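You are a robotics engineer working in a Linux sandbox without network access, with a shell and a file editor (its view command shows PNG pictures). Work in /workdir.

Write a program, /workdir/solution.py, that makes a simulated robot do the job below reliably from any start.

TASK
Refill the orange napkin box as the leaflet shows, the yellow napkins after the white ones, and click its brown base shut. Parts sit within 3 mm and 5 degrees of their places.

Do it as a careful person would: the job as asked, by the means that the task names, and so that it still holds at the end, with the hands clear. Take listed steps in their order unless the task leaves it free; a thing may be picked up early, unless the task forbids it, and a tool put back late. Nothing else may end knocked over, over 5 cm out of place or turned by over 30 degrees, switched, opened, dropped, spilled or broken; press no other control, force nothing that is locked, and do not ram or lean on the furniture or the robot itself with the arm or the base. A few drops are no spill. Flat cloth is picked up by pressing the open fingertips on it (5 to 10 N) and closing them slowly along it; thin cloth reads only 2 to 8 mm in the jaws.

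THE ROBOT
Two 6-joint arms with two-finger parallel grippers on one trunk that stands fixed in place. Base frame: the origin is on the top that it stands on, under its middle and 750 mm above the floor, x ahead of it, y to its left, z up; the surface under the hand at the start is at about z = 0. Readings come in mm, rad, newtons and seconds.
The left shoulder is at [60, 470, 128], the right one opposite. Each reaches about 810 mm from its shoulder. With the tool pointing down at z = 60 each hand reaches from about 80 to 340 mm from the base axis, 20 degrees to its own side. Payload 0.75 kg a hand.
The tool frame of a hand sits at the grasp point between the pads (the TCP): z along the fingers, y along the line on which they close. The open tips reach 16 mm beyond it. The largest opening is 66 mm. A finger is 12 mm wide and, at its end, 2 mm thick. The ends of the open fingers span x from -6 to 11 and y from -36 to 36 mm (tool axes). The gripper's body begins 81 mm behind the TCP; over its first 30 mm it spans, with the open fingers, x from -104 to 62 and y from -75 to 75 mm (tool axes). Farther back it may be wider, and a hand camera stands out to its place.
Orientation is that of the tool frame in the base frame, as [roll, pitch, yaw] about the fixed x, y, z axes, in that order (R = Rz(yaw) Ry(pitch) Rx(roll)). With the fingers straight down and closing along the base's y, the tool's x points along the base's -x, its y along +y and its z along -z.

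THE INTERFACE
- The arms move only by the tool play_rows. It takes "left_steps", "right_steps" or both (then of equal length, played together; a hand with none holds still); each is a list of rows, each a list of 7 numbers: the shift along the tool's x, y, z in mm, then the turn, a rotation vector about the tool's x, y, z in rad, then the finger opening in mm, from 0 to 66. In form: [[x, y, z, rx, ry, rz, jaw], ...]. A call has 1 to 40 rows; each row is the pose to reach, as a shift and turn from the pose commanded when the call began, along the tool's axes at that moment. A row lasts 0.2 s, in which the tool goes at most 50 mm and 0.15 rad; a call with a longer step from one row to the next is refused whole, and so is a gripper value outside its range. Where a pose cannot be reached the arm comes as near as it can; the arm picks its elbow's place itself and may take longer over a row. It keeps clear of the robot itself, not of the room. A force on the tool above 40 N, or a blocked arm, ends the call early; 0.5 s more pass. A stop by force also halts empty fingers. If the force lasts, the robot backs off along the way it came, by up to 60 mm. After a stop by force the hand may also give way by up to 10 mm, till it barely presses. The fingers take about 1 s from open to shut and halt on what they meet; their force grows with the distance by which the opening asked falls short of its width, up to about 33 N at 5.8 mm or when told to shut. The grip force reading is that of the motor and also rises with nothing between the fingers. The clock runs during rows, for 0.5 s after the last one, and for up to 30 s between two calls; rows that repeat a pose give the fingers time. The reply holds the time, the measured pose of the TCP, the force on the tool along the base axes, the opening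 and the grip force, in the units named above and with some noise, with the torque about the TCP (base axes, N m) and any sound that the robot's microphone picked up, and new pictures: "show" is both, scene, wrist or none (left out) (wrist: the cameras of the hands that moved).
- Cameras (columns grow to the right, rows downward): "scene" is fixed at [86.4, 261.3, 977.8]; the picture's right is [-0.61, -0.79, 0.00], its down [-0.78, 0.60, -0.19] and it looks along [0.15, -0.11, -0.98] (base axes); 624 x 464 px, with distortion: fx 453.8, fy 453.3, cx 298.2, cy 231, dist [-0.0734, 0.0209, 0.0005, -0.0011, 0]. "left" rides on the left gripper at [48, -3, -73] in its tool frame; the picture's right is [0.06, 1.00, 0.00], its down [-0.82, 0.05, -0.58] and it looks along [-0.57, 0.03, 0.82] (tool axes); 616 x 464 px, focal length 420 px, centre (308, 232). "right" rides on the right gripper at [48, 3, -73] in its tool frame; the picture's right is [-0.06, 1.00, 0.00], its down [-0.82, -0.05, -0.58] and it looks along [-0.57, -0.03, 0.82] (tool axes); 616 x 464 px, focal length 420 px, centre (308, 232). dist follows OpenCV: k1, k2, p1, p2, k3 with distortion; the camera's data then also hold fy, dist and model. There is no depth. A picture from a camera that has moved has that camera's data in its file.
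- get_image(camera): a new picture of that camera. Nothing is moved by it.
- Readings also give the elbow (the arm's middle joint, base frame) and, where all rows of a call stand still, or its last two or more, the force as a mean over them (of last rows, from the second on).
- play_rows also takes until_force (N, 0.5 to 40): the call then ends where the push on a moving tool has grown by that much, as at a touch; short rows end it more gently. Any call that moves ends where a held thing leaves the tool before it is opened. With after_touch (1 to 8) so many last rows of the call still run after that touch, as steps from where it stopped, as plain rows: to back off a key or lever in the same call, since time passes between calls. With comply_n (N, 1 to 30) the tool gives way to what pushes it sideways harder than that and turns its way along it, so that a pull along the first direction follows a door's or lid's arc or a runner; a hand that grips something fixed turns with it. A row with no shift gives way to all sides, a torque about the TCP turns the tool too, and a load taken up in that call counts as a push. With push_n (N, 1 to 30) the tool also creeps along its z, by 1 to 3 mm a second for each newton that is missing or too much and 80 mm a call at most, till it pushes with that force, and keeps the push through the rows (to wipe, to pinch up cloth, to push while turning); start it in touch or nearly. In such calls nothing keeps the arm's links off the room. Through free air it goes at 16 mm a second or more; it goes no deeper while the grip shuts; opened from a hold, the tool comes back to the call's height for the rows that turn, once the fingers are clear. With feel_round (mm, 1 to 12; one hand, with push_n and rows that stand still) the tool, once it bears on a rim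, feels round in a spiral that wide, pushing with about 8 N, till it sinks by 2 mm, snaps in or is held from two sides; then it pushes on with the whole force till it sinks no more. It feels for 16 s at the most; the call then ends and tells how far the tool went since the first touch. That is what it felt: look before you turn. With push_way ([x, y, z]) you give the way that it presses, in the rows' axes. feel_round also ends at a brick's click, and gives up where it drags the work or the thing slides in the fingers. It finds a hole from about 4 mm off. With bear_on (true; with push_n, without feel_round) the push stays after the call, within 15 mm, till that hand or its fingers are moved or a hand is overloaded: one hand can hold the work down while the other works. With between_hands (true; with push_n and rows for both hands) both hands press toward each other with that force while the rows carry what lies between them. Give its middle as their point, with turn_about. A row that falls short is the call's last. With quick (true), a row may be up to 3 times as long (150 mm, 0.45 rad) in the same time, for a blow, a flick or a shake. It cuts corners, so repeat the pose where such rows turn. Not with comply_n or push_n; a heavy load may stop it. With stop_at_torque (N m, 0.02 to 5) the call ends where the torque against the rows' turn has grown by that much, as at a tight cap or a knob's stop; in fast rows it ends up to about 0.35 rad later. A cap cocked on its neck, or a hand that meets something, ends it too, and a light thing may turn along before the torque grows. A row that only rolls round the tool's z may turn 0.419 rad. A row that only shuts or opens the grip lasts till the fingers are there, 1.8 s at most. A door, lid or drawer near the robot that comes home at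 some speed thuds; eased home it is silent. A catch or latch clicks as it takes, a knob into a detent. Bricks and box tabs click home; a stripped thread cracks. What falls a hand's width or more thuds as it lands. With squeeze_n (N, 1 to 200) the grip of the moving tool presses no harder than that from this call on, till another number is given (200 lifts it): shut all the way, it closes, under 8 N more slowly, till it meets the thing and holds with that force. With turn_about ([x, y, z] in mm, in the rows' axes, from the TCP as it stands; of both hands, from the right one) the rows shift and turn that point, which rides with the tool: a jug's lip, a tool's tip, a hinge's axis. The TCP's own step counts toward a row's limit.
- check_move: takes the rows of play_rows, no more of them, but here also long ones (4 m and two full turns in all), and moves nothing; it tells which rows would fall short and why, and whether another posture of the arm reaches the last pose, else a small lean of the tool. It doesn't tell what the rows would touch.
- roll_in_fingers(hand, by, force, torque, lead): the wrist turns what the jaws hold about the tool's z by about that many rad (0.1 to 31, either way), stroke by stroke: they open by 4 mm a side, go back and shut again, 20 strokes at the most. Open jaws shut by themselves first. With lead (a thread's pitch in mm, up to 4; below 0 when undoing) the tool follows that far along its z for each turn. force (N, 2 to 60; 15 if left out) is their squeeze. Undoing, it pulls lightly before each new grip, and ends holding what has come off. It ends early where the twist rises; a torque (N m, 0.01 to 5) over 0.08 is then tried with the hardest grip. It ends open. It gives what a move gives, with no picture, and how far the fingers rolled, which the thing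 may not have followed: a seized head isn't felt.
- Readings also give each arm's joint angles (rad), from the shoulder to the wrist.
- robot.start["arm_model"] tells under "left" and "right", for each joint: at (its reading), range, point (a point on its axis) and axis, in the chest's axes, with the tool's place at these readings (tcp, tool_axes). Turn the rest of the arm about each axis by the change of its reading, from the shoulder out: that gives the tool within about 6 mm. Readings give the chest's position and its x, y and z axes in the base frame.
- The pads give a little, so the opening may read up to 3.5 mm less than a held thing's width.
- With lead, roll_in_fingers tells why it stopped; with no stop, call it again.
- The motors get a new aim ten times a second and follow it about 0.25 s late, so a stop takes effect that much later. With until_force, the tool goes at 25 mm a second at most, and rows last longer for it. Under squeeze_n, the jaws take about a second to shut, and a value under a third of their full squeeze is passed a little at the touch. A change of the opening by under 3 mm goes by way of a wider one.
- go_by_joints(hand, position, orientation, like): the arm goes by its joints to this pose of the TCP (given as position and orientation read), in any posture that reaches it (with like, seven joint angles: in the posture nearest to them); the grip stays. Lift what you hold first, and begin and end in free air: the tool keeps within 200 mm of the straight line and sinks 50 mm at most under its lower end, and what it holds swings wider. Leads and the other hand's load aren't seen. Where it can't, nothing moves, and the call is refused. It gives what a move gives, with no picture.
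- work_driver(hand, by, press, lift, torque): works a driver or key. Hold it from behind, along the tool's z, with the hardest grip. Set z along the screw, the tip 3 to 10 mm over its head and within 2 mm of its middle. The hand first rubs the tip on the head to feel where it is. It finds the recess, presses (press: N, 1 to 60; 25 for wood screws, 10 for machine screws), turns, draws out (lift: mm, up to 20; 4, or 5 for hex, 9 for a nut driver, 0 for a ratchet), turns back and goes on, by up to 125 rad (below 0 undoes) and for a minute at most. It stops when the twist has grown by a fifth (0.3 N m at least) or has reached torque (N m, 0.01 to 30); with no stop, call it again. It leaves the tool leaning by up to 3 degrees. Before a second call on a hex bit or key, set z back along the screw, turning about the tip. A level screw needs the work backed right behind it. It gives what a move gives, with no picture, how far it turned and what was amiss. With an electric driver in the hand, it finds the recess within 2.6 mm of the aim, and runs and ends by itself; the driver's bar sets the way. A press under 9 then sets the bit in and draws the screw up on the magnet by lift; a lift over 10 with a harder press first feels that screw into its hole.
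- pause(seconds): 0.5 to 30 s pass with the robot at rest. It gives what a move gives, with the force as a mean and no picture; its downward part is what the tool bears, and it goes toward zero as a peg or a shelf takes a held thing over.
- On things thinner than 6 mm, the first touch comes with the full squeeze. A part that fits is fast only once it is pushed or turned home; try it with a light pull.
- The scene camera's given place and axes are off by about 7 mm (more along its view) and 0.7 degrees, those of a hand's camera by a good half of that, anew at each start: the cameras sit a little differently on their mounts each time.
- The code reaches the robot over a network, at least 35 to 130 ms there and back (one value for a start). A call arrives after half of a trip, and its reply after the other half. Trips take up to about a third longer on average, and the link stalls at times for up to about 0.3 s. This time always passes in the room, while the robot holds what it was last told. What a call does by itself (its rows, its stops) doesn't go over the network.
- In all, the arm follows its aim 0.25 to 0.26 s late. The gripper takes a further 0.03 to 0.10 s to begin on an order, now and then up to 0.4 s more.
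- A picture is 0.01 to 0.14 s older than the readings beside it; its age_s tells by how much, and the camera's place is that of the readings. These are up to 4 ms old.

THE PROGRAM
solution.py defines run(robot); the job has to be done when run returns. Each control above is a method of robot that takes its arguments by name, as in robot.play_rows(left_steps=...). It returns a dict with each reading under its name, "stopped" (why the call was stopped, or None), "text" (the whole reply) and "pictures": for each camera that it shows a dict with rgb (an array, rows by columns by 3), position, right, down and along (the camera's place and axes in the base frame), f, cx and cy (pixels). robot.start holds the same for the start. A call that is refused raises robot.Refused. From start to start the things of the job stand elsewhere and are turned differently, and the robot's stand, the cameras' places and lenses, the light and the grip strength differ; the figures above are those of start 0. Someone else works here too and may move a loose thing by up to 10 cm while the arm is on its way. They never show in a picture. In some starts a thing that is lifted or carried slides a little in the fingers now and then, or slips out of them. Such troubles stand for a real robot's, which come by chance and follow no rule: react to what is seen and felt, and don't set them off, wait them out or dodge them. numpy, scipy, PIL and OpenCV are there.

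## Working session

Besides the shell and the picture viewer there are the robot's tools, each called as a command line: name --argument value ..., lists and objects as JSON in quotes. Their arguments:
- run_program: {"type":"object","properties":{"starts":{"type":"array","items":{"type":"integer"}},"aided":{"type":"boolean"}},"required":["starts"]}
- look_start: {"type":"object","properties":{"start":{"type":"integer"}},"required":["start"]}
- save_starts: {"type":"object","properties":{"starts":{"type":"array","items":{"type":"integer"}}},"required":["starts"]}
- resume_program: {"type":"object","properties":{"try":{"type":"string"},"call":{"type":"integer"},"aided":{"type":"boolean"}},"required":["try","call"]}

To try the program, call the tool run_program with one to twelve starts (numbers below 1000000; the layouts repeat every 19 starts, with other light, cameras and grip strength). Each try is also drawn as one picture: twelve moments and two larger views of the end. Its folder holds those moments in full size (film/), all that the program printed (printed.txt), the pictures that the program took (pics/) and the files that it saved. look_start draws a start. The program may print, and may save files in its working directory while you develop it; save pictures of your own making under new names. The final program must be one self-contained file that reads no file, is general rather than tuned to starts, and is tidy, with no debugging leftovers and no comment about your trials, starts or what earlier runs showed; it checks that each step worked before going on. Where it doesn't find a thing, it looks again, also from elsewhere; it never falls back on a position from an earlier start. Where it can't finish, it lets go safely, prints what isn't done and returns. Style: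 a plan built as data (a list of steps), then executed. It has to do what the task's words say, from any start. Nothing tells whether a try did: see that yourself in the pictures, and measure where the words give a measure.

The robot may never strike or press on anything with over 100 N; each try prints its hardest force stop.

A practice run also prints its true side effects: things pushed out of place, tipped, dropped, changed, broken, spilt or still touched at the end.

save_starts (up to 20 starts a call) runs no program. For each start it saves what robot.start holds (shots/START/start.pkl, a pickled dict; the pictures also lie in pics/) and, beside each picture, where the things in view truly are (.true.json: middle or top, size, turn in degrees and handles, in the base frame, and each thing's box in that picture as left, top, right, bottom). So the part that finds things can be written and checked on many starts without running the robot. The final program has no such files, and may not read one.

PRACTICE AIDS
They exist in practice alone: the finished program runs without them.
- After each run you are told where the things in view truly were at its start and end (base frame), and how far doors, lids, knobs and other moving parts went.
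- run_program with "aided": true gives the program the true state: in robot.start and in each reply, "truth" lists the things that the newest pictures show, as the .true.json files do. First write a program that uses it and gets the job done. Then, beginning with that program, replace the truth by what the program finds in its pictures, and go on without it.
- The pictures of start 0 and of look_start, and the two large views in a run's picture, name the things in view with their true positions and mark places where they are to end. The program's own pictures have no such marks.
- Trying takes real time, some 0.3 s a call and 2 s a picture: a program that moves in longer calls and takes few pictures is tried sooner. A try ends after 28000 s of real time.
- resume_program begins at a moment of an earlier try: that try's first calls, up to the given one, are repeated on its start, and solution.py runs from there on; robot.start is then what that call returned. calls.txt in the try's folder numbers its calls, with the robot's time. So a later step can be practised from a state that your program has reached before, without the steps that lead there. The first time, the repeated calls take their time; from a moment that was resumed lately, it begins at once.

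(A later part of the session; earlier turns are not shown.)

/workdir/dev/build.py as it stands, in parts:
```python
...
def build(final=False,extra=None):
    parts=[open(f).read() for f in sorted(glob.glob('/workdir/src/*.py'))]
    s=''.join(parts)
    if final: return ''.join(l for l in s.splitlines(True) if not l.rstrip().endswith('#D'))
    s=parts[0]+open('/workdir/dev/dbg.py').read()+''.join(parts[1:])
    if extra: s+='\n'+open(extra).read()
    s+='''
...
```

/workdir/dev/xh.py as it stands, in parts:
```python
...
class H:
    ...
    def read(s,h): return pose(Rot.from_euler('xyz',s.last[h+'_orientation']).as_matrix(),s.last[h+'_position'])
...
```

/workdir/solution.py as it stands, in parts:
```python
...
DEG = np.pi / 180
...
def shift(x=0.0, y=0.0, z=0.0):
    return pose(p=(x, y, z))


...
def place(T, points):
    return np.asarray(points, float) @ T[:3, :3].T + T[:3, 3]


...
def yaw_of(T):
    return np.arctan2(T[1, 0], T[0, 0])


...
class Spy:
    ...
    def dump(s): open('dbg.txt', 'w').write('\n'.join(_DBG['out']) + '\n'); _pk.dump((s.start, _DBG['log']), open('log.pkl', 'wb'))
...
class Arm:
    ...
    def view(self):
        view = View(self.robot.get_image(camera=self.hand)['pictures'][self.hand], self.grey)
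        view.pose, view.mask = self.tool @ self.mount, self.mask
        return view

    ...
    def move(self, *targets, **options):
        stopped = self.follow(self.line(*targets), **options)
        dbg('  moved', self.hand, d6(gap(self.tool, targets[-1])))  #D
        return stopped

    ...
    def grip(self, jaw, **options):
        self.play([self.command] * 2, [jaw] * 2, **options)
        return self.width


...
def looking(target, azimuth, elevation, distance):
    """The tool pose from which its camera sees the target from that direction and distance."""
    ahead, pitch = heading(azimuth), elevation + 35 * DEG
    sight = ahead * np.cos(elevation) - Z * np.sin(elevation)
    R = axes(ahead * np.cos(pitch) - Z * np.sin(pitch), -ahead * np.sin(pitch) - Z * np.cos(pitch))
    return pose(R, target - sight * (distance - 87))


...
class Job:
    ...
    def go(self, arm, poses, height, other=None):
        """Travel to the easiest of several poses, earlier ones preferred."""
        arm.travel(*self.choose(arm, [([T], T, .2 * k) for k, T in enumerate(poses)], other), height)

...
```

```bash
cd /workdir && cat src/50_job.py; cat dev/build.py; cat dev/fs.py; cat dev/lib.py
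```

```text
# ---------------------------------------------------------------- finding things

# A wad in the rack, from its middle (x along the rack): its own x points down, its z along the rack.
STANDING = pose(axes(X, -Z)) @ shift(z=-WAD_THICK / 2)
# Where the fingertips' middle lies in the tool's frame.
TIPS = shift(4.3, 0, 16.4)


def levelled(T):
    """The nearest level pose."""
    return pose(turn(np.cross(T[:3, 2], Z) / np.sinc(tilt_of(T) / np.pi)) @ T[:3, :3], T[:3, 3])


def looking(target, azimuth, elevation, distance):
    """The tool pose from which its camera sees the target from that direction and distance."""
    ahead, pitch = heading(azimuth), elevation + 35 * DEG
    sight = ahead * np.cos(elevation) - Z * np.sin(elevation)
    R = axes(ahead * np.cos(pitch) - Z * np.sin(pitch), -ahead * np.sin(pitch) - Z * np.cos(pitch))
    return pose(R, target - sight * (distance - 87))


def around(T, lifts=(0,), yaws=(0,), tilts=(0,)):
    return [nudged(T, np.r_[0, 0, z, a * DEG, b * DEG, yaw * DEG])
            for z in lifts for yaw in yaws for a in tilts for b in tilts]


def hunt(view, shape, middle, reach, doubt):
    """Search for a level thing of any yaw within `reach` (x, y) of a point at its height."""
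    cell = np.linalg.norm(middle - view.eye) / 6
    xs, ys = (np.linspace(-r, r, 2 * int(np.ceil(r / cell)) + 1)[1::2] for r in reach)
    guesses = [level(*(middle + [x, y, 0]), yaw * DEG) for x in xs for y in ys for yaw in range(0, 90, 9)]
    return locate(view, shape, guesses, view.f[0] / 5, doubt, tries=8)


class Job:
    def __init__(self, robot):
        self.robot = robot
        self.left, self.right = Arm(robot, 'left'), Arm(robot, 'right')
        self.box = self.base = self.held = None
        self.mismatch = np.zeros(6)

    def room(self, arm, q, other=None):
        """How far a posture keeps the hand from the trunk, the leaflet and the other hand."""
        T, _, joints = arm.chain.forward(q)
        points = np.vstack([place(T, HAND), np.linspace(joints[2], joints[4], 5)])
        spare = [np.hypot(points[:, 0], points[:, 1]).min() - 70,
                 (self.base[0, 3] + 115 + .5 * points[:, 2] - points[:, 0]).min()]
        if other is not None:
            spare.append(np.linalg.norm(points[:, None] - place(other, HAND), axis=2).min() - 30)
        return min(spare)

    def strain(self, arm, q, poses, other):
        """A cost for passing through the poses from posture q: low where the arm is at ease."""
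        cost = 0
        for T in poses:
            before, (q, miss) = q, arm.chain.solve(T, q)
            limit = np.minimum(q - arm.chain.low, arm.chain.high - q).min()
            cost = max(cost, miss + 12 * max(0, .45 - abs(q[4])) + 8 * max(0, .35 - limit) + max(0, .9 - q[2])
                       + max(0, 40 - self.room(arm, q, other)) / 8 + np.abs(q - before).max())
        return cost

    def choose(self, arm, options, other=None, near=None):
        """Of several (poses, tag, penalty), the tag and first posture of the easiest."""
        near = arm.q if near is None else near
        rated = [(penalty + self.strain(arm, q, poses, other) + .5 * np.abs(q - near).max() + CROSS * (q[4] < 0), tag, q)
                 for poses, tag, penalty in options for q in arm.chain.postures(poses[0])]
        cost, tag, q = min(rated, key=lambda r: r[0])
        dbg('choose', arm.hand, np.sort([r[0] for r in rated])[:4], (q / DEG).round())  #D
        if cost > 15:
            raise Trouble(f'the {arm.hand} arm cannot get there')
        return tag, q

    def go(self, arm, poses, height, other=None):
        """Travel to the easiest of several poses, earlier ones preferred."""
        arm.travel(*self.choose(arm, [([T], T, .2 * k) for k, T in enumerate(poses)], other), height)

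    def sight(self, arm, shape, T, yaw_doubt=1.0):
        """Find a level thing with a hand's camera, and correct that arm's joint offsets by it."""
        view = arm.view()
        fit = locate(view, shape, around(T, (-15, 0, 15), (-8, 0, 8), (-4, 4)), 130, [40, 40, 25, .1, .1, .2])
        dbg('sight', arm.hand, fit.share, fit.count, d6(gap(fit.T, T)))  #D
        if fit.share < .5:
            raise Trouble('not seen')
        seen = squared_to(fit.T, yaw_of(T))
        return levelled(arm.learn_turn(seen, T, [.3 * DEG, .3 * DEG, yaw_doubt]))

    def survey(self):
        view = View(self.robot.start['pictures']['scene'])
        self.box, self.base = (levelled(hunt(view, shape, np.array([280, 50, z]), (170, 330), [99, 99, 3, .01, .01, .2]).T)
                               for shape, z in ((BOX, 0), (BASE, PEDESTAL)))
        self.base = squared_to(self.base, np.pi / 2)
        for arm in (self.left, self.right):
            arm.swing(arm.q)
        self.go(self.right, [looking(place(self.box, 40 * Z), a * DEG, 50 * DEG, 300) for a in (90, 60, 120)], 150)
        self.box = self.sight(self.right, BOX, self.box, .8 * DEG)
        self.go(self.left, [looking(self.base[:3, 3], a * DEG, 50 * DEG, 300) for a in (-90, -60)], 150, self.right.tool)
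        self.base = self.sight(self.left, BASE, self.base, .8 * DEG)
        dbg('offsets', self.left.chain.offsets / DEG, self.right.chain.offsets / DEG)  #D

    # ------------------------------------------------------------ steering a held part over the box

    def plan_way(self, grips, goals, near=np.array([.3, 0, 1.6, 0, 1.4, .3])):
        """Choose a grip (the part in the tool's frame) and a side of the box, and post the right camera opposite."""
        sides = [T for T in (self.box @ spin(Z, k * np.pi / 2) for k in range(4)) if T[1, 0] < 0]
        options = [([box @ T @ inv(held) for T in goals], (box, held), penalty)
                   for held, penalty in grips for box in sides]
        (self.box, self.held), q = self.choose(self.left, options, near=near)
        self.post(self.tool_for(goals[0]))
        return q

    def post(self, other=None, elevation=48 * DEG):
        azimuths = yaw_of(self.box) + np.pi + np.array([0, 20, -20, 40, -40, 60, -60]) * DEG
        self.go(self.right, [looking(place(self.box, RIM * Z), a, elevation, 280) for a in azimuths], 150, other)
        self.box = self.sight(self.right, BOX, self.box)

    def watch(self, shape):
        """The held part's pose in the box's frame, as the right camera sees the two."""
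        view = self.right.view()
        carried = self.left.tool @ self.held
        guess = nudged(carried, self.mismatch)
        hand = (FINGER_BLOCKS, guess @ inv(self.held))
        box = locate(view, BOX, around(self.box, (-8, 0, 8), (-3, 0, 3)), 50, [15, 15, 15, .02, .02, .1],
                     [(shape.solids, guess), hand], tries=2)
        part = locate(view, shape, around(guess, (-10, 0, 10), (-4, 0, 4), (-2, 2)), 60, [15, 15, 15, .1, .1, .1],
                      [(BOX_WALLS, box.T), hand])
        dbg('  watch', box.share, box.count, d6(gap(box.T, self.box)), '|', part.share, part.count, d6(gap(part.T, guess)))  #D
        if box.share < .4 or part.share < .4:
            raise Trouble('lost sight')
        self.box, self.mismatch = box.T, gap(part.T, carried)
        return inv(self.box) @ part.T

    def tool_for(self, goal):
        """The left tool's pose that puts the held part at that pose in the box's frame."""
        return nudged(self.box @ goal, -self.mismatch) @ inv(self.held)

    def steer(self, shape, goal, within):
        for _ in range(4):
            self.left.settle(self.tool_for(goal))
            miss = gap(self.watch(shape), goal)
            dbg('steer miss', d6(miss))  #D
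            if np.linalg.norm(miss * [1, 1, .5, 40, 40, 40]) < within:
                return

    def peek(self, grasp, target, height, below=0):
        """Bring the open left hand, turned as for the grasp, to where its camera has the target in full view."""
        R = grasp[:3, :3]
        self.go(self.left, [pose(R, target - R @ [-55, 0, 110] + below * Z)], height)
        if self.left.jaw < 66:
            self.left.grip(66)
        return self.left.view()

    # ------------------------------------------------------------ wads

    def load_wad(self, tone, slot, layer):
        left, shape = self.left, WADS[tone]
        slope, pivot, air = EXP[layer][:3]
        floor = FLOOR + layer * WAD_THICK
        rest = shift(INSIDE - pivot, 0, floor + air) @ spin(Y, slope * DEG) @ shift(x=-WAD_HALF)
        hover = shift(0, 0, RIM + 25 - floor) @ rest
        pinch = [shift(15 - WAD_HALF, 0, WAD_THICK / 2) @ spin(Z, lean * DEG) @ pose(axes(X, side * Y)) @ inv(TIPS)
                 for lean in (0, 20, -20) for side in (1, -1)]
        q = self.plan_way([(inv(T), .6 * (k > 1)) for k, T in enumerate(pinch)], (hover, rest))
        middle = level(*place(self.base, X * slot)[:2], 61, yaw_of(self.base))
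        wad = min((middle @ spin(Z, a) @ STANDING for a in (0, np.pi)), key=lambda T: (T @ inv(self.held))[0, 0])
        view = self.peek(wad @ inv(self.held), middle[:3, 3] + WAD_HALF * Z, 135)
        fit = locate(view, shape, around(wad, (-8, 0, 8), (-4, 0, 4)), 45, [15, 15, 6, .01, .01, .1])
        dbg('wad', fit.share, fit.count, d6(gap(fit.T, wad)))  #D
        if fit.share < .4:
            raise Trouble('no wad')
        grasp = fit.T @ inv(self.held)
        left.settle(shift(z=27) @ grasp, jaw=36)
        left.move(grasp)
        dbg('width', left.grip(0))  #D
        left.move(shift(z=120) @ grasp)
        load = place(self.held, [[WAD_HALF, y, z] for y in (-WAD_HALF, WAD_HALF) for z in (0, WAD_THICK)])
        left.travel(self.tool_for(hover), q, 130, load)
        self.watch(shape)
        self.steer(shape, shift(0, 0, RIM + 3 - floor) @ rest, 1.5)
        left.move(self.tool_for(rest))
        dbg('rest', d6(gap(self.watch(shape), rest)))  #D
        back = -(self.box @ rest)[:3, 0]
        left.grip(EXP[layer][3])
        left.move(shift(*back * 25) @ left.tool, pace=.5)
        left.move(shift(*back * 40 + Z * 40) @ left.tool)
        seen = self.measure(shape, floor)
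        self.go(left, [looking(self.base[:3, 3] + 100 * Y, -60 * DEG, 50 * DEG, 330)], 150)
        for _ in range(2):
            self.dab(Z * (floor + WAD_THICK), -seen[:3, 3] * [1, 1, 0], EXP[layer][4])
            seen = self.measure(shape, floor)

    def dab(self, at, by, depth):
        right = self.right
        post = right.tool
        touch = pose(post[:3, :3], place(self.box, at)) @ inv(TIPS)
        moved = shift(*self.box[:3, :3] @ (by + .7 * unit(by))) @ touch
        right.move(pose(post[:3, :3], np.r_[touch[:2, 3], post[2, 3]]), shift(z=25) @ touch, jaw=6)
        right.settle(shift(z=10) @ touch)
        right.move(shift(z=-depth) @ touch, free=False)
        dbg('  dab', by, right.reply['right_contact_force'])  #D
        right.move(shift(z=-depth) @ moved, shift(z=15) @ moved, free=False, pace=.3)
        right.move(pose(post[:3, :3], np.r_[touch[:2, 3], post[2, 3]]))
        right.settle(post, jaw=66)

    def measure(self, shape, z, loose=False):
        view = self.right.view()
        box = locate(view, BOX, around(self.box, (-8, 0, 8), (-3, 0, 3)), 50, [15, 15, 15, .02, .02, .1],
                     [(shape.solids, self.box @ shift(z=z))] if loose else [], tries=2)
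        part = locate(view, shape, around(box.T @ shift(z=z), (0, 5), (0,), (-4, 0, 4)) if loose else [box.T @ shift(z=z)], 12,
                      [5, 5, 5, .1, .1, .1] if loose else [5, 5, .3, .01, .01, .1], [(BOX_WALLS, box.T)])
        dbg('MEASURE', box.share, part.share, part.count, d6(gap(inv(box.T) @ part.T, shift(z=z))), 'box moved', d6(gap(box.T, self.box)))  #D
        dbg_truth('wad', 'lifter', 'brown')  #D
        self.box = box.T
        return inv(box.T) @ part.T

    # ------------------------------------------------------------ the lifter

    def load_lifter(self):
        left, floor = self.left, FLOOR + 3 * WAD_THICK
        rest, hover = shift(z=floor + 1), shift(z=RIM + 25)
        pinch = [shift(z=6.5) @ spin(Y, -25 * DEG) @ pose(axes(-Z, side * X)) @ inv(TIPS) for side in (-1, 1)]
        q = self.plan_way([(inv(T), 3 * k) for k, T in enumerate(pinch)], (hover, rest))
        middle = np.r_[place(self.base, 135 * X)[:2], BOARD]
        self.go(left, [looking(middle, a * DEG, 60 * DEG, 300) for a in (-90, -60)], 100, self.right.tool)
        left.grip(66)
        fit = hunt(left.view(), LIFTER, middle, (100, 50), [50, 50, 5, .05, .05, .2])
        dbg('lifter', fit.share, fit.count, d6(gap(fit.T, pose(p=middle))))  #D
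        plate = squared_to(fit.T, -70 * DEG)
        view = self.peek(plate @ inv(self.held), plate[:3, 3], 70)
        fit = locate(view, LIFTER, around(plate, (-5, 0, 5), (-3, 0, 3)), 40, [15, 15, 6, .05, .05, .1])
        dbg('lifter', fit.share, fit.count, d6(gap(fit.T, plate)))  #D
        grasp = fit.T @ inv(self.held)
        left.settle(shift(z=25) @ grasp)
        left.move(grasp)
        dbg('width', left.grip(0))  #D
        away = self.base[:3, 0] * max(0, 145 - place(inv(self.base), fit.T[:3, 3])[0])
        left.move(shift(z=8) @ grasp, shift(*away + 8 * Z) @ grasp, shift(*away + 70 * Z) @ grasp)
        left.travel(self.tool_for(hover), q, 85, place(self.held, [[x, y, 0] for x in (-52, 52) for y in (-52, 52)]))
        self.watch(LIFTER)
        self.steer(LIFTER, shift(z=RIM + 4), 1.3)
        left.move(self.tool_for(rest))
        dbg('rest', d6(gap(self.watch(LIFTER), rest)))  #D
        left.grip(62)
        left.move(shift(z=50) @ left.tool)
        left.move(shift(*self.box[:3, 0] * -80 + 20 * Z) @ left.tool)
        self.measure(LIFTER, floor)

    # ------------------------------------------------------------ the base

    def load_base(self):
        left, pitch = self.left, 20 * DEG

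        def hooked(x, y, z, roll):
            """The base tilted, with its skirt's far left corner that far from the box's inner corner at the rim."""
            return (shift(INSIDE + x, INSIDE + y, RIM + z) @ spin(X, -roll * DEG) @ spin(Y, pitch)
                    @ shift(-SKIRT, -SKIRT, SKIRT_DEPTH))
        pinch = [shift(13 - FLANGE, 0, -2.2) @ pose(axes(X, side * Y)) @ inv(TIPS) for side in (1, -1)]
        q = self.plan_way([(inv(T), 0) for T in pinch], (hooked(-4, -3, 30, 4), hooked(0, 0, -4, 0)))
        base = squared_to(self.base, -np.pi / 2)
        R = (base @ spin(Y, pitch) @ inv(self.held))[:3, :3]
        view = self.peek(pose(R), base[:3, 3], 60, 45)
        fit = locate(view, BASE, around(base, (-8, 0, 8), (-4, 0, 4), (-2, 2)), 70, [20, 20, 10, .05, .05, .1])
        dbg('base', fit.share, fit.count, d6(gap(fit.T, base)))  #D
        base = levelled(left.learn_turn(fit.T, base, [.3 * DEG, .3 * DEG, 1]))
        tips = base @ shift(11 - FLANGE, 0, -SKIRT_DEPTH - 5) @ spin(Y, pitch) @ shift(z=33)
        grasp = tips @ shift(FLANGE - 13, 0, 2.2) @ inv(self.held)
        left.settle(shift(*base[:3, 0] * -28) @ grasp)
        left.move(grasp)
        self.right.view()
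        dbg('width', left.grip(0))  #D
        dbg_truth('brown')  #D
        left.move(shift(z=70) @ grasp)
        load = place(self.held, [[SKIRT, y, -SKIRT_DEPTH] for y in (-SKIRT, SKIRT)])
        left.travel(self.tool_for(hooked(-4, -3, 30, 4)), q, 90, load)
        self.watch(BASE)
        self.steer(BASE, hooked(-4, -3, 8, 4), 1.5)
        for goal in (hooked(-4, -3, -4, 4), hooked(-4, 1.5, -4, 4), hooked(-4, 0, -4, 0), hooked(1.5, 0, -4, 0)):
            left.move(self.tool_for(goal))
            dbg('hook', d6(gap(self.watch(BASE), goal)))  #D
        left.grip(60)
        self.measure(BASE, RIM, True)
        back = -self.box[:3, 0]
        left.move(shift(*back * 30) @ left.tool, pace=.5)
        left.move(shift(*back * 30 + Z * 60) @ left.tool)
        self.measure(BASE, RIM, True)


FINGER_BLOCKS = [((-8, -20, -10), (16, 20, 18)), ((-22, -38, -81), (24, 38, -10)), ((-104, -75, -140), (62, 75, -81))]
EXP = [(40, 18, 2, 30, 5), (33, 12, 2, 30, 8), (27, 8, 2, 30, 3)]
CROSS = 3


def run(robot):
    job = Job(robot)
    job.survey()
    job.load_wad('white', 284, 0)
    job.load_wad('white', 332, 1)
    job.load_wad('yellow', 236, 2)
    job.load_lifter()
    job.load_base()
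import sys,glob,re
def build(final=False,extra=None):
    parts=[open(f).read() for f in sorted(glob.glob('/workdir/src/*.py'))]
    s=''.join(parts)
    if final: return ''.join(l for l in s.splitlines(True) if not l.rstrip().endswith('#D'))
    s=parts[0]+open('/workdir/dev/dbg.py').read()+''.join(parts[1:])
    if extra: s+='\n'+open(extra).read()
    s+='''
_run=run
def run(robot):
    spy=Spy(robot)
    try: _run(spy)
    except Exception as e:
        import traceback; print('CRASH', repr(e), [(f.name, f.lineno) for f in traceback.extract_tb(e.__traceback__)][1:])
    finally: spy.dump()
''' if 'def run(' in s else ''
    return s
if __name__=='__main__':
    a=sys.argv[1:] 
    open('/workdir/solution.py','w').write(build(a==['final'],a[0] if a and a[0]!='final' else None))
import sys,glob
from PIL import Image,ImageDraw
# fs.py run cols scale n1 n2 ... : sheet of fit pictures (rotated), n = fit number; 'pNNN_cam' = raw picture
run,cols,scale=sys.argv[1],int(sys.argv[2]),float(sys.argv[3]); d=glob.glob('/workdir/runs/'+run+'*')[0]
fs=[]
crop=None
for n in sys.argv[4:]:
    if n.startswith('crop='): crop=[float(x) for x in n[5:].split(',')]; continue
    fs+=sorted(glob.glob(d+'/pics/'+n[1:]+'*.png')) if n[0]=='p' else sorted(glob.glob(d+'/fit_*_c%03d.jpg'%int(n[1:]))) if n[0]=='c' else glob.glob(d+'/fit_%03d_*.jpg'%int(n))
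ims=[]
for f in fs:
    a=Image.open(f).convert('RGB')
    if a.size[0] in(616,1232): a=a.rotate(180)
    if crop and 'scene' not in f: a=a.crop([int(c*s) for c,s in zip(crop,a.size*2)]); w,h=616*(crop[2]-crop[0]),464*(crop[3]-crop[1])
    else: w,h=616,464
    a=a.resize((int(w*scale),int(h*scale)),Image.LANCZOS); ImageDraw.Draw(a).text((3,3),f.split('/')[-1],fill=(0,255,0)); ims.append(a)
w,h=ims[0].size
im=Image.new('RGB',(w*min(cols,len(ims)),h*((len(ims)+cols-1)//cols)))
for i,a in enumerate(ims): im.paste(a.resize((w,h)),(w*(i%cols),h*(i//cols)))
im.save('/workdir/v/a.png')
import sys; sys.path.insert(0,'/workdir/dev')
from build import build
exec(compile(build(),'sol','exec')); _DBG['on']=False
import pickle,json,glob
from PIL import Image
def rect(v,T,z,x0,x1,y0,y1,k=10,plane='xy'):
    a,b=np.meshgrid(np.arange(x0,x1,1/k),np.arange(y1,y0,-1/k))
    P=np.stack([a,b,a*0+z],-1) if plane=='xy' else np.stack([a*0+z,a,b],-1) if plane=='yz' else np.stack([a,a*0+z,b],-1)
    uv=v.project(place(T,P)).astype(np.float32)
    im=cv2.remap(v.raw,uv[...,0],uv[...,1],cv2.INTER_CUBIC); im=(255*np.clip(im/np.percentile(im,99),0,1)**.8).astype(np.uint8)
    for x in range(int(np.ceil(x0/5))*5,int(x1),5):
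        for y in range(int(np.ceil(y0/5))*5,int(y1),5): cv2.circle(im,(int((x-x0)*k),int((y1-y)*k)),1,(0,255,255),-1)
    for x in range(int(np.ceil(x0/10))*10,int(x1),10): cv2.putText(im,str(x),(int((x-x0)*k),12),0,.4,(0,255,0))
    for y in range(int(np.ceil(y0/10))*10,int(y1),10): cv2.putText(im,str(y),(0,int((y1-y)*k)),0,.4,(0,255,0))
    return im
def tpose(t,z): return level(*t['centre'][:2],z,t['yaw']*DEG)
def grid(ims,cols,out='v/a.png',size=None):
    h=max(i.shape[0] for i in ims); w=max(i.shape[1] for i in ims); G=np.zeros((h*((len(ims)+cols-1)//cols),w*cols,3),np.uint8)
    for k,i in enumerate(ims): G[k//cols*h:k//cols*h+i.shape[0],k%cols*w:k%cols*w+i.shape[1]]=i
    im=Image.fromarray(G)
    if size: im.thumbnail((size,size),Image.LANCZOS)
    im.save(out)
```

```bash
cd /workdir && cat dev/dbg.py; ls runs/008*; ls runs/008*/film; tail -40 runs/008*/dbg.txt; tail -30 runs/008*/calls.txt | cut -c1-220
```

```text
import pickle as _pk, os as _os
from PIL import Image as _Im
np.set_printoptions(precision=1, suppress=True, linewidth=200)
_DBG = {'n': 0, 'log': [], 'on': True, 'last': None, 'truth': {}, 'out': []}
def dbg_draw(view, fits, scale=2):
    im = cv2.resize(view.raw, None, fx=scale, fy=scale, interpolation=cv2.INTER_CUBIC).copy()
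    for f in fits:
        if hasattr(f, 'dots'):
            for u, c in zip(*f.dots):
                cv2.circle(im, tuple(((u + .5) * scale - .5).round().astype(int).tolist()), 1, (0, 255, 0) if c > .3 else (255, 0, 255), -1)
    return im
def dbg_fit(view, shape, fit):
    if not _DBG['on']: return
    view.fits = getattr(view, 'fits', []) + [fit]
    if not hasattr(view, 'name'):
        _DBG['n'] += 1; view.name = 'fit_%03d_c%03d.jpg' % (_DBG['n'], len(_DBG['log']))
    _Im.fromarray(dbg_draw(view, view.fits)).save(view.name, quality=88)
def dbg(*a):
    _DBG['out'].append(' '.join(['[%d]' % len(_DBG['log'])] + [str(np.round(x, 2) if isinstance(x, (float, np.floating)) else x) for x in a]))
def d6(d): return '%s %s' % (np.round(d[:3], 1), np.round(d[3:] / DEG, 1))
def dbg_truth(*names):
    T = _DBG['last'] or []
    box = [t for t in T if t['name'] == 'orange napkin box'] or _DBG.get('box')
    if not box: return
    _DBG['box'] = box; b = box[0]
    for t in T:
        if any(n in t['name'] for n in names) and 'centre' in t:
            d = np.subtract(t['centre'], b['centre'])
            if np.hypot(*d[:2]) < 150: dbg('   truth', t['name'], 'rel', d + [0, 0, 30], 'yaw', (t['yaw'] - b['yaw'] + 45) % 90 - 45, 'tilt', t['tilt'], 'box', b['centre'], b['yaw'])
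class Spy:
    def __init__(s, robot):
        s._r = robot; s.start = robot.start; s.Refused = robot.Refused; _DBG['last'] = robot.start.get('truth')
    def __getattr__(s, name):
        f = getattr(s._r, name)
        def g(**k):
            r = f(**k); _DBG['log'].append((name, k, r))
            if r.get('truth'): _DBG['last'] = r['truth']
            extra = [l for l in r['text'].split('\n') if not l.startswith(('left_', 'right_', 'chest', 'time_s', 'left joints', 'right joints', 'stops so far', 'taken', 'truth', 'pictures'))]
            if extra and name != 'check_move': dbg('   TEXT', extra)
            return r
        return g
    def dump(s): open('dbg.txt', 'w').write('\n'.join(_DBG['out']) + '\n'); _pk.dump((s.start, _DBG['log']), open('log.pkl', 'wb'))
calls.txt
dbg.txt
film
film.png
fit_001_c000.jpg
fit_002_c000.jpg
fit_003_c000.jpg
fit_004_c005.jpg
fit_005_c008.jpg
fit_006_c011.jpg
fit_007_c014.jpg
fit_008_c022.jpg
fit_009_c024.jpg
fit_010_c026.jpg
fit_011_c028.jpg
fit_012_c032.jpg
fit_013_c042.jpg
fit_014_c049.jpg
fit_015_c052.jpg
fit_016_c056.jpg
fit_017_c064.jpg
fit_018_c066.jpg
fit_019_c068.jpg
fit_020_c070.jpg
fit_021_c072.jpg
fit_022_c076.jpg
fit_023_c086.jpg
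fit_024_c093.jpg
fit_025_c096.jpg
fit_026_c100.jpg
fit_027_c108.jpg
fit_028_c110.jpg
fit_029_c112.jpg
fit_030_c114.jpg
fit_031_c116.jpg
fit_032_c118.jpg
fit_033_c122.jpg
fit_034_c132.jpg
fit_035_c139.jpg
fit_036_c142.jpg
fit_037_c146.jpg
fit_038_c149.jpg
fit_039_c157.jpg
fit_040_c159.jpg
fit_041_c161.jpg
fit_042_c163.jpg
fit_043_c165.jpg
fit_044_c167.jpg
fit_045_c171.jpg
fit_046_c174.jpg
fit_047_c178.jpg
fit_048_c187.jpg
fit_049_c189.jpg
fit_050_c191.jpg
fit_051_c193.jpg
fit_052_c195.jpg
fit_053_c197.jpg
fit_054_c199.jpg
fit_055_c201.jpg
fit_056_c203.jpg
fit_057_c205.jpg
fit_058_c208.jpg
log.pkl
pics
printed.txt
solution.py
00_0s.png
01_24s.png
02_44s.png
03_70s.png
04_90s.png
05_116s.png
06_138s.png
07_176s.png
08_211s.png
09_266s.png
10_314s.png
11_385s.png
[186]   settled left [0.8 0.1 1.5] [-0.1 -0.1 -0. ]
[187]   watch 1.0 66.0 [ 0.5  0.5 -0.1] [-0.3 -0.2 -0.1] | 0.61 105.38 [ 4.9  4.8 13.6] [ 0.8 -1.7 -0.4]
[188]   settled left [-0.2  1.  -0. ] [ 0.2 -0.   0.2]
[189]   watch 0.7 57.0 [ 0.  -0.  -0.1] [-0.1 -0.  -0. ] | 0.52 89.91 [ 1.5 -0.  -2. ] [ 0.9 -0.4 -0. ]
[189] steer miss [-1.4  0.9 -2.1] [-0.3  1.3  0.2]
[190]   settled left [-0.  -0.4  1.7] [-0.3 -0.  -0. ]
[191]   watch 0.82 58.0 [ 0.1 -0.  -0.1] [-0.1 -0.1 -0.1] | 0.54 93.05 [ 0.6 -0.4  0.5] [-0.1 -0.1  0. ]
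[191] steer miss [0.5 1.  2.6] [ 0.2 -0.3  0. ]
[192]   settled left [ 1.6 -0.1  0.1] [-0.1 -0.2  0. ]
[193]   watch 1.0 57.0 [ 0.   0.1 -0.1] [-0. -0.  0.] | 0.52 89.8 [-0.1  0.5 -1. ] [ 0.5 -0.2 -0. ]
[193] steer miss [-1.   1.2 -0.8] [ 0.1  0.6 -0. ]
[194]   settled left [ 1.3 -0.3 -0.9] [ 0.1 -0.   0.1]
[195]   watch 1.0 56.0 [-0.   0.  -0.1] [-0.  0.  0.] | 0.52 89.14 [ 0.  -0.  -0.1] [ 0.2 -0.2 -0.1]
[195] steer miss [-0.4  1.4 -1. ] [0.1 0.4 0. ]
[196]   moved left [ 0.1 -0.4  0.9] [-0.1 -0.  -0.1]
[197]   watch 0.8 53.0 [ 0. -0. -0.] [-0.  0. -0.] | 0.51 88.51 [ 0.4 -0.5 -0.4] [ 0.1 -0.1  0. ]
[197] hook [0.6 0.8 0.6] [ 0.1  0.2 -0.1]
[198]   moved left [-1.7 -0.5 -0.4] [ 0.1  0.  -0.2]
[199]   watch 1.0 50.0 [ 0.1 -0.1 -0. ] [-0.  -0.   0.1] | 0.56 95.7 [ 0.4  0.6 -0.6] [ 0.7 -0.4 -0. ]
[199] hook [ 0.6 -1.4 -1.1] [-0.1  0.9 -0.3]
[200]   moved left [-0.8  0.2 -0.3] [0.1 0.3 0.1]
[201]   watch 1.0 51.0 [ 0.1 -0.  -0. ] [-0.  -0.   0.1] | 0.6 103.46 [ 0.5 -0.3 -0.4] [-0.4  0.1  0.2]
[201] hook [ 0.2 -0.2 -0.7] [-0.2 -0.4  0.3]
[202]   moved left [-1.  -0.2 -0.5] [0.1 0.3 0.1]
[203]   watch 0.99 49.63 [-2.6 -3.9 -0.2] [ 0.  -0.1 -0. ] | 0.63 107.92 [-0.4 -0.1 -0.3] [ 0.4 -0.2  0.1]
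[203] hook [-3.9 -0.6 -0.5] [-0.5  0.3  0.2]
[205] MEASURE 1.0 0.83 150.29 [0.4 0.1 8.6] [-0.3  9.   0.1] box moved [ 0.  -0.   0.1] [-0.  0. -0.]
[205]    truth white napkin wad rel [ 0.  0. 23.] yaw 0.0 tilt 0 box [306.0, -67.0, 30.0] -120.0
[205]    truth white napkin wad rel [-1. -3.  9.] yaw 0.0 tilt 0 box [306.0, -67.0, 30.0] -120.0
[205]    truth yellow napkin wad rel [ 1.  0. 37.] yaw 0.0 tilt 0 box [306.0, -67.0, 30.0] -120.0
[205]    truth lifter plate rel [ 2. -2. 51.] yaw 0.0 tilt 0 box [306.0, -67.0, 30.0] -120.0
[205]    truth brown snap base rel [ 0. -1. 68.] yaw 0.0 tilt 9 box [306.0, -67.0, 30.0] -120.0
[206]   moved left [-0.9 -1.9  1.9] [-0.2 -0.4  0.1]
[207]   moved left [-0.8  0.4 -1. ] [-0.1  0.1 -0.3]
[208] MEASURE 0.08 0.17 29.58 [8.2 1.1 6.1] [-0.8 11.   3.4] box moved [ 0.3 -0.2 -8. ] [ 0.  -0.  -0.4]
[208]    truth white napkin wad rel [ 0.  0. 23.] yaw 0.0 tilt 0 box [330.0, -22.0, 30.0] -117.0
[208]    truth white napkin wad rel [-1. -3.  9.] yaw 0.0 tilt 0 box [330.0, -22.0, 30.0] -117.0
[208]    truth yellow napkin wad rel [ 1. -1. 37.] yaw 0.0 tilt 0 box [330.0, -22.0, 30.0] -117.0
[208]    truth lifter plate rel [ 3.  2. 51.] yaw 0.0 tilt 0 box [330.0, -22.0, 30.0] -117.0
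[208]    truth brown snap base rel [  8.  13. 100.] yaw -2.0 tilt 43 box [330.0, -22.0, 30.0] -117.0
179 345.6 s play_rows
180 347.6 s play_rows
181 347.6 s get_image
182 349.4 s play_rows
183 352.0 s play_rows
184 354.1 s play_rows
185 356.0 s go_by_joints
186 358.2 s play_rows
187 358.2 s get_image
188 361.2 s play_rows
189 361.2 s get_image
190 363.9 s play_rows
191 363.9 s get_image
192 366.5 s play_rows
193 366.6 s get_image
194 369.1 s play_rows
195 369.2 s get_image
196 371.1 s play_rows
197 371.2 s get_image
198 373.1 s play_rows
199 373.2 s get_image
200 375.5 s play_rows
201 375.6 s get_image
202 377.5 s play_rows
203 377.5 s get_image
204 379.5 s play_rows
205 379.5 s get_image
206 382.4 s play_rows
207 384.9 s play_rows
208 385.0 s get_image
```

```bash
cd /workdir && python3 dev/fs.py 008 2 1.0 c200 c203 c205 c208 ; ls runs/008*/pics | tail -20
```

```text
226_right.json
226_right.png
228_right.json
228_right.png
230_right.json
230_right.png
233_right.json
233_right.png
235_right.json
235_right.png
237_right.json
237_right.png
239_right.json
239_right.png
241_right.json
241_right.png
243_right.json
243_right.png
246_right.json
246_right.png
```

View /workdir/v/a.png

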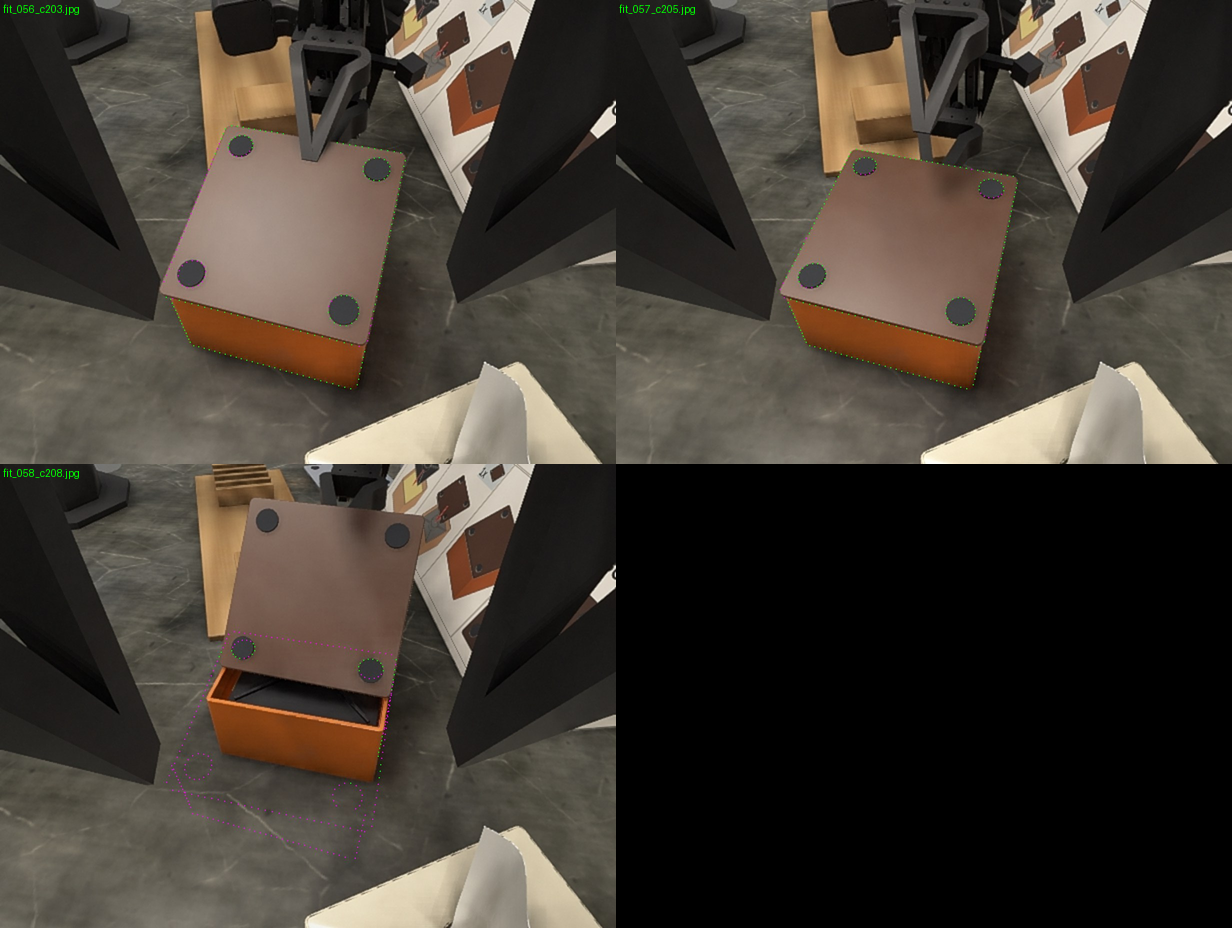

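```bash
cd /workdir && cat > /tmp/a.py <<'E'
exec(open('/workdir/dev/lib.py').read())
s,log=pickle.load(open(glob.glob('runs/008*/log.pkl')[0],'rb'))
for i in range(199,208):
    n,k,r=log[i]
    print(i+1,n,r['left_position'],np.round(r['left_orientation'],2),r['left_contact_force'],r['left_grip_width'],r['left_gripper_force'])
print(log[205][2]['text'][:1500])
print([t for t in log[204][2]['truth'] if 'base' in t['name'] or 'orange' in t['name']])
print(s.keys())
E
python3 /tmp/a.py; cat runs/008*/printed.txt; head -3 runs/008*/calls.txt
```

```text
200 play_rows [321.2, -19.5, 87.4] [ 1.9 -0.  -0.6] [1.6, -1.0, -1.3] 9.6 32.9
1 1.8 s go_by_joints
2 2.6 s go_by_joints
3 5.0 s go_by_jointsTraceback (most recent call last):
  File "/tmp/a.py", line 5, in <module>
    print(i+1,n,r['left_position'],np.round(r['left_orientation'],2),r['left_contact_force'],r['left_grip_width'],r['left_gripper_force'])
                ~^^^^^^^^^^^^^^^^^
KeyError: 'left_position'
```

```bash
cd /workdir && python3 dev/fs.py 008 3 0.75 c118 c122 c132 c165 c167 c171
```

```text
(no output)
```

```bash
cd /workdir && cat > /tmp/a.py <<'E'
exec(open('/workdir/dev/lib.py').read())
s,log=pickle.load(open(glob.glob('runs/008*/log.pkl')[0],'rb'))
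for i in range(199,208):
    n,k,r=log[i]
    if 'left_position' in r: print(i+1,n,r['left_position'],np.round(r['left_orientation'],2),r['left_contact_force'],r['left_grip_width'],r['left_gripper_force'])
print(log[205][2]['text'][:1500])
print([t for t in log[204][2]['truth'] if 'base' in t['name'] or 'orange' in t['name']])
print(s.keys())
E
python3 /tmp/a.py; cat runs/008*/printed.txt
```

```text
200 play_rows [321.2, -19.5, 87.4] [ 1.9 -0.  -0.6] [1.6, -1.0, -1.3] 9.6 32.9
202 play_rows [317.8, -24.5, 88.1] [ 1.9 -0.  -0.6] [1.0, 1.0, -1.4] 9.6 33.2
204 play_rows [317.8, -24.6, 88.4] [ 1.9 -0.  -0.6] [2.5, -0.9, -2.0] 60.5 0.4
206 play_rows [332.2, -0.7, 90.2] [ 1.9 -0.1 -0.6] [0.7, 0.0, -0.7] 60.5 0.3
207 play_rows [346.7, 25.5, 149.1] [ 1.9 -0.  -0.6] [0.0, -0.3, -1.3] 60.5 0.5
time_s: 382.4
left_position: [332.2, -0.7, 90.2]
left_orientation: [1.896, -0.049, -0.581]
left_contact_force: [0.7, 0.0, -0.7]
left_torque: [0.07, -0.11, 0.18]
left_grip_width: 60.5
left_gripper_force: 0.3
left_joint angles: [0.693, 0.691, 0.0, 1.471, 1.365, 1.288, 2.548]
left_elbow: [242.7, 318.6, 322.3]
right_position: [283.6, -190.4, 202.6]
right_orientation: [3.058, 0.158, -1.89]
right_contact_force: [0.0, 0.1, 0.7]
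right_torque: [0.01, 0.0, -0.02]
right_grip_width: 65.5
right_gripper_force: 0.1
right_joint angles: [0.817, -0.073, 0.0, 1.754, 0.147, 1.356, -0.466]
right_elbow: [84.7, -443.6, 434.2]
left joints allow a turn about the tool's z of: [5.585, -0.349]
chest position: [-0.0, -0.1, 128.1]
chest axes: [[1.0, 0.0, 0.0], [0.0, 1.0, 0.0], [0.0, 0.0, 1.0]]
[{'name': 'orange napkin box', 'centre': [306.0, -67.0, 30.0], 'size': [116.0, 116.0, 60.0], 'yaw': -120.0, 'tilt': 0, 'foot_top_z': [0.0, 60.0]}, {'name': 'brown snap base', 'centre': [306.0, -68.0, 68.0], 'size': [119.0, 119.0, 14.0], 'yaw': -120.0, 'tilt': 9, 'foot_top_z': [51.0, 84.0]}, {'name': 'full napkin box base', 'centre': [350.0, -240.0, 7.0], 'size': [119.0, 119.0, 14.0], 'yaw': -82.0, 'tilt': 180, 'foot_top_z': [0.0, 14.0]}]
dict_keys(['stopped', 'text', 'time_s', 'left_position', 'left_orientation', 'left_contact_force', 'left_torque', 'left_grip_width', 'left_gripper_force', 'left_joint angles', 'left_elbow', 'right_position', 'right_orientation', 'right_contact_force', 'right_torque', 'right_grip_width', 'right_gripper_force', 'right_joint angles', 'right_elbow', 'chest position', 'chest axes', 'truth', 'pictures', 'arm_model'])
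```

View /workdir/v/a.png

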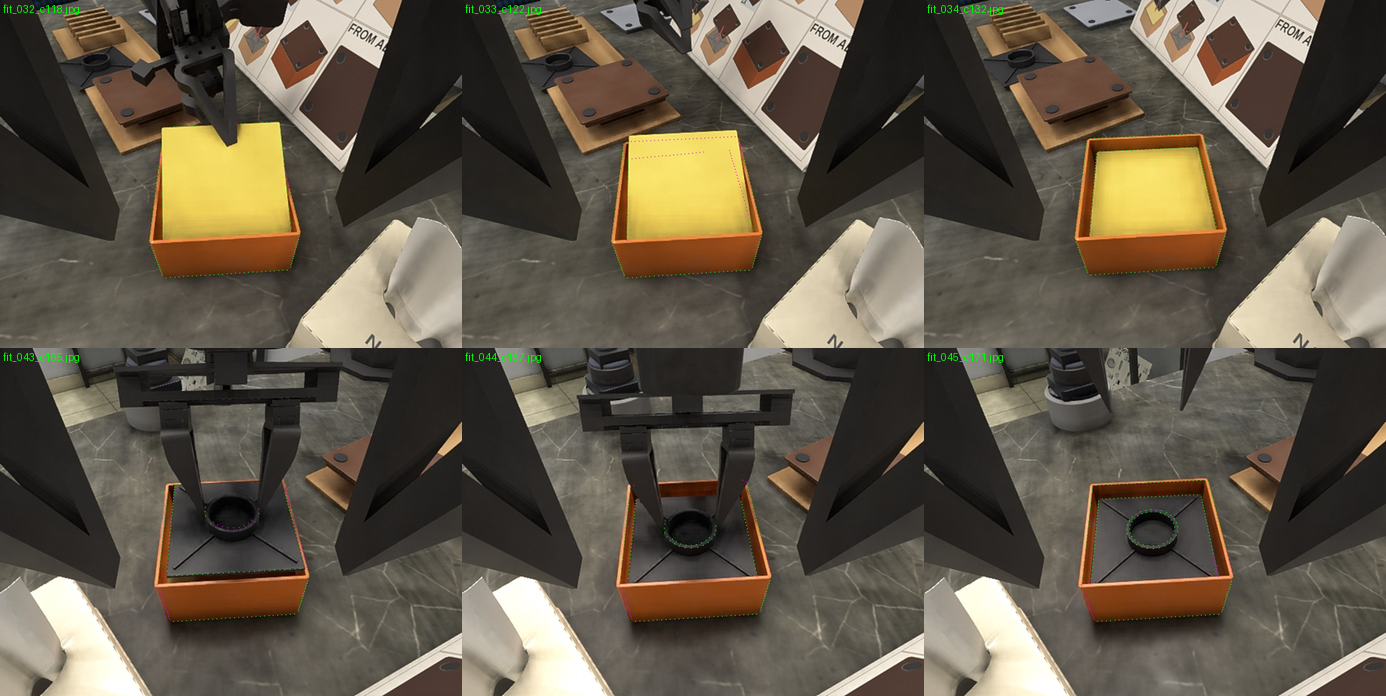

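```bash
cd /workdir && cat > dev/state.py <<'E'
# state.py RUN CALL extra.py : replay a run offline up to that call, embed the job's state and build with extra.py
import sys,glob,pickle,zlib,base64,os,types
sys.path.insert(0,'/workdir/dev')
from build import build
run,N,extra=sys.argv[1],int(sys.argv[2]),sys.argv[3]
d=glob.glob('/workdir/runs/'+run+'*')[0]; f=f'{d}/state_{N}.pkl'
if not os.path.exists(f):
    start,log=pickle.load(open(d+'/log.pkl','rb'))
    class Stop(BaseException): pass
    class Replay:
        class Refused(Exception): pass
        def __init__(s): s.start=start; s.i=0
        def __getattr__(s,name):
            def g(**k):
                if s.i>=N: raise Stop
                if log[s.i][0]!=name: raise s.Refused('replayed')
                s.i+=1; return log[s.i-1][2]
            return g
    g={'__name__':'sol'}; exec(compile(open(d+'/solution.py').read(),'sol','exec'),g); g['_DBG']['on']=False
    try: g['_run'](Replay())
    except Stop:
        tb=sys.exc_info()[2]; job=None
        while tb:
            job=job or tb.tb_frame.f_locals.get('job'); tb=tb.tb_next
    memo={}
    def flat(o):
        if type(o).__name__ in g and hasattr(o,'__dict__'):
            if id(o) not in memo:
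                memo[id(o)]={'__cls':type(o).__name__}
                memo[id(o)].update({k:flat(v) for k,v in o.__dict__.items() if k not in('robot','reply')})
            return memo[id(o)]
        return o
    pickle.dump(flat(job),open(f,'wb'))
blob=base64.b64encode(zlib.compress(open(f,'rb').read())).decode()
open('/tmp/extra.py','w').write(f'''
def restore(robot):
    import zlib, base64
    memo = {{}}
    def make(d):
        if isinstance(d, dict) and '__cls' in d:
            if id(d) not in memo:
                o = memo[id(d)] = object.__new__(globals()[d['__cls']])
                o.__dict__.update({{k: make(v) for k, v in d.items() if k != '__cls'}}); o.robot = robot; o.reply = robot.start
            return memo[id(d)]
        return d
    return make(_pk.loads(zlib.decompress(base64.b64decode({blob!r}))))
'''+open(extra).read())
open('/workdir/solution.py','w').write(build(False,'/tmp/extra.py'))
E
cat > dev/x1.py <<'E'
def run(robot):
    job = restore(robot); left, right = job.left, job.right
    azs = yaw_of(job.box) + np.array([90, 100, 110, 120]) * DEG
    print(azs / DEG)
    job.go(right, [looking(place(job.box, [-50, 0, 65]), a, 25 * DEG, 220) for a in azs], 150, left.tool)
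    right.view()
    for jaw in (25, 40, 60):
        left.grip(jaw); right.view()
    back = -job.box[:3, 0]
    T = left.tool
    for k in (5, 10, 16, 24):
        left.move(shift(*back * k) @ T, pace=.5); right.view()
E
python3 dev/state.py 008 203 dev/x1.py && ls -la solution.py
```

```text
-rw-r--r-- 1 agent agent 64107 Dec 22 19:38 solution.py
```

resume_program --try "008_start0" --call 203 --aided true

```text
start 0: the program ran to its end; ended at 395 s after 17 calls; force stops 0; side effects: nb base is still touched; picture: runs/009_start0/film.png
truly, at the start (base frame, mm): orange napkin box middle [305.0, -72.0, 30.0], turned -120.0 degrees; white napkin wad middle [334.0, 483.0, 61.0], turned -90.0 degrees; white napkin wad middle [333.0, 435.0, 61.0], turned -90.0 degrees; yellow napkin wad middle [332.0, 388.0, 61.0], turned -90.0 degrees; lifter plate middle [297.0, 307.0, 15.0], turned -174.0 degrees; brown snap base middle [326.0, 152.0, 36.0], turned -91.0 degrees; standing paper napkin middle [349.0, -240.0, 90.0], its own corners [[348.0, -208.0, 40.0], [353.0, -272.0, 40.0], [355.0, -282.0, 138.0], [342.0, -198.0, 138.0]], 8% lying open; full napkin box middle [350.0, -240.0, 35.0], turned -82.0 degrees; full napkin box base middle [350.0, -240.0, 7.0], turned -82.0 degrees; napkin box leaflet middle [581.0, 111.0, 133.0], turned -98.0 degrees; refill board middle [330.0, 294.0, 19.0], turned -91.0 degrees; napkin box base middle [504.0, 435.0, 7.0], turned -88.0 degrees; salt shaker middle [570.0, -200.0, 44.0], turned -90.0 degrees; pepper shaker middle [580.0, -270.0, 44.0], turned -90.0 degrees
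truly, at the end (base frame, mm): orange napkin box middle [306.0, -67.0, 30.0], turned -120.0 degrees; white napkin wad middle [306.0, -67.0, 23.0], turned -120.0 degrees; white napkin wad middle [305.0, -70.0, 9.0], turned -120.0 degrees; yellow napkin wad middle [307.0, -68.0, 37.0], turned -120.0 degrees; lifter plate middle [308.0, -69.0, 51.0], turned -120.0 degrees; brown snap base middle [317.0, -48.0, 68.0], turned -119.0 degrees; standing paper napkin middle [349.0, -240.0, 90.0], its own corners [[348.0, -208.0, 40.0], [353.0, -272.0, 40.0], [355.0, -282.0, 138.0], [342.0, -198.0, 138.0]], 8% lying open; full napkin box middle [350.0, -240.0, 35.0], turned -82.0 degrees; boxed napkin stack middle [350.0, -240.0, 22.0]; full napkin box base middle [350.0, -240.0, 7.0], turned -82.0 degrees; napkin box leaflet middle [581.0, 111.0, 133.0], turned -98.0 degrees; refill board middle [330.0, 293.0, 19.0], turned -91.0 degrees; salt shaker middle [570.0, -200.0, 44.0], turned -90.0 degrees; pepper shaker middle [580.0, -270.0, 44.0], turned -90.0 degrees
[-30.7 -20.7 -10.7  -0.7]
```

```bash
cd /workdir && ls runs/009*/pics; cat runs/009*/dbg.txt; python3 dev/fs.py 009 3 1.4 crop=0.2,0.15,0.75,0.65 p0
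```

```text
242_right.json
242_right.png
245_right.json
245_right.png
247_right.json
247_right.png
249_right.json
249_right.png
251_right.json
251_right.png
253_right.json
253_right.png
256_right.json
256_right.png
258_right.json
258_right.png
260_right.json
260_right.png
[0] choose right [3.3 4.4 4.9 5.7] [ 81.  38.  58. -24.  92. 109.]
[1]   swing right [ 81.  37.  50. -25. 100. 105.] [-1.7  2.8  5.2  1.3  0.8 -8. ] 380.0
[2]   settled right [ 0.3 -1.3 -1.5] [-0.3  0.3 -0. ]
[10]   moved left [-0.9 -1.2  0.8] [-0.1 -0.4 -0.1]
[12]   moved left [-0.6  0.   0.5] [-0.4 -0.1 -0.2]
[14]   moved left [-0.2  0.3  0.2] [-0.4 -0.3 -0.2]
[16]   moved left [-0.5 -0.1  0.1] [-0.2 -0.  -0.2]Traceback (most recent call last):
  File "/workdir/dev/fs.py", line 17, in <module>
    w,h=ims[0].size
        ~~~^^^
IndexError: list index out of range
```

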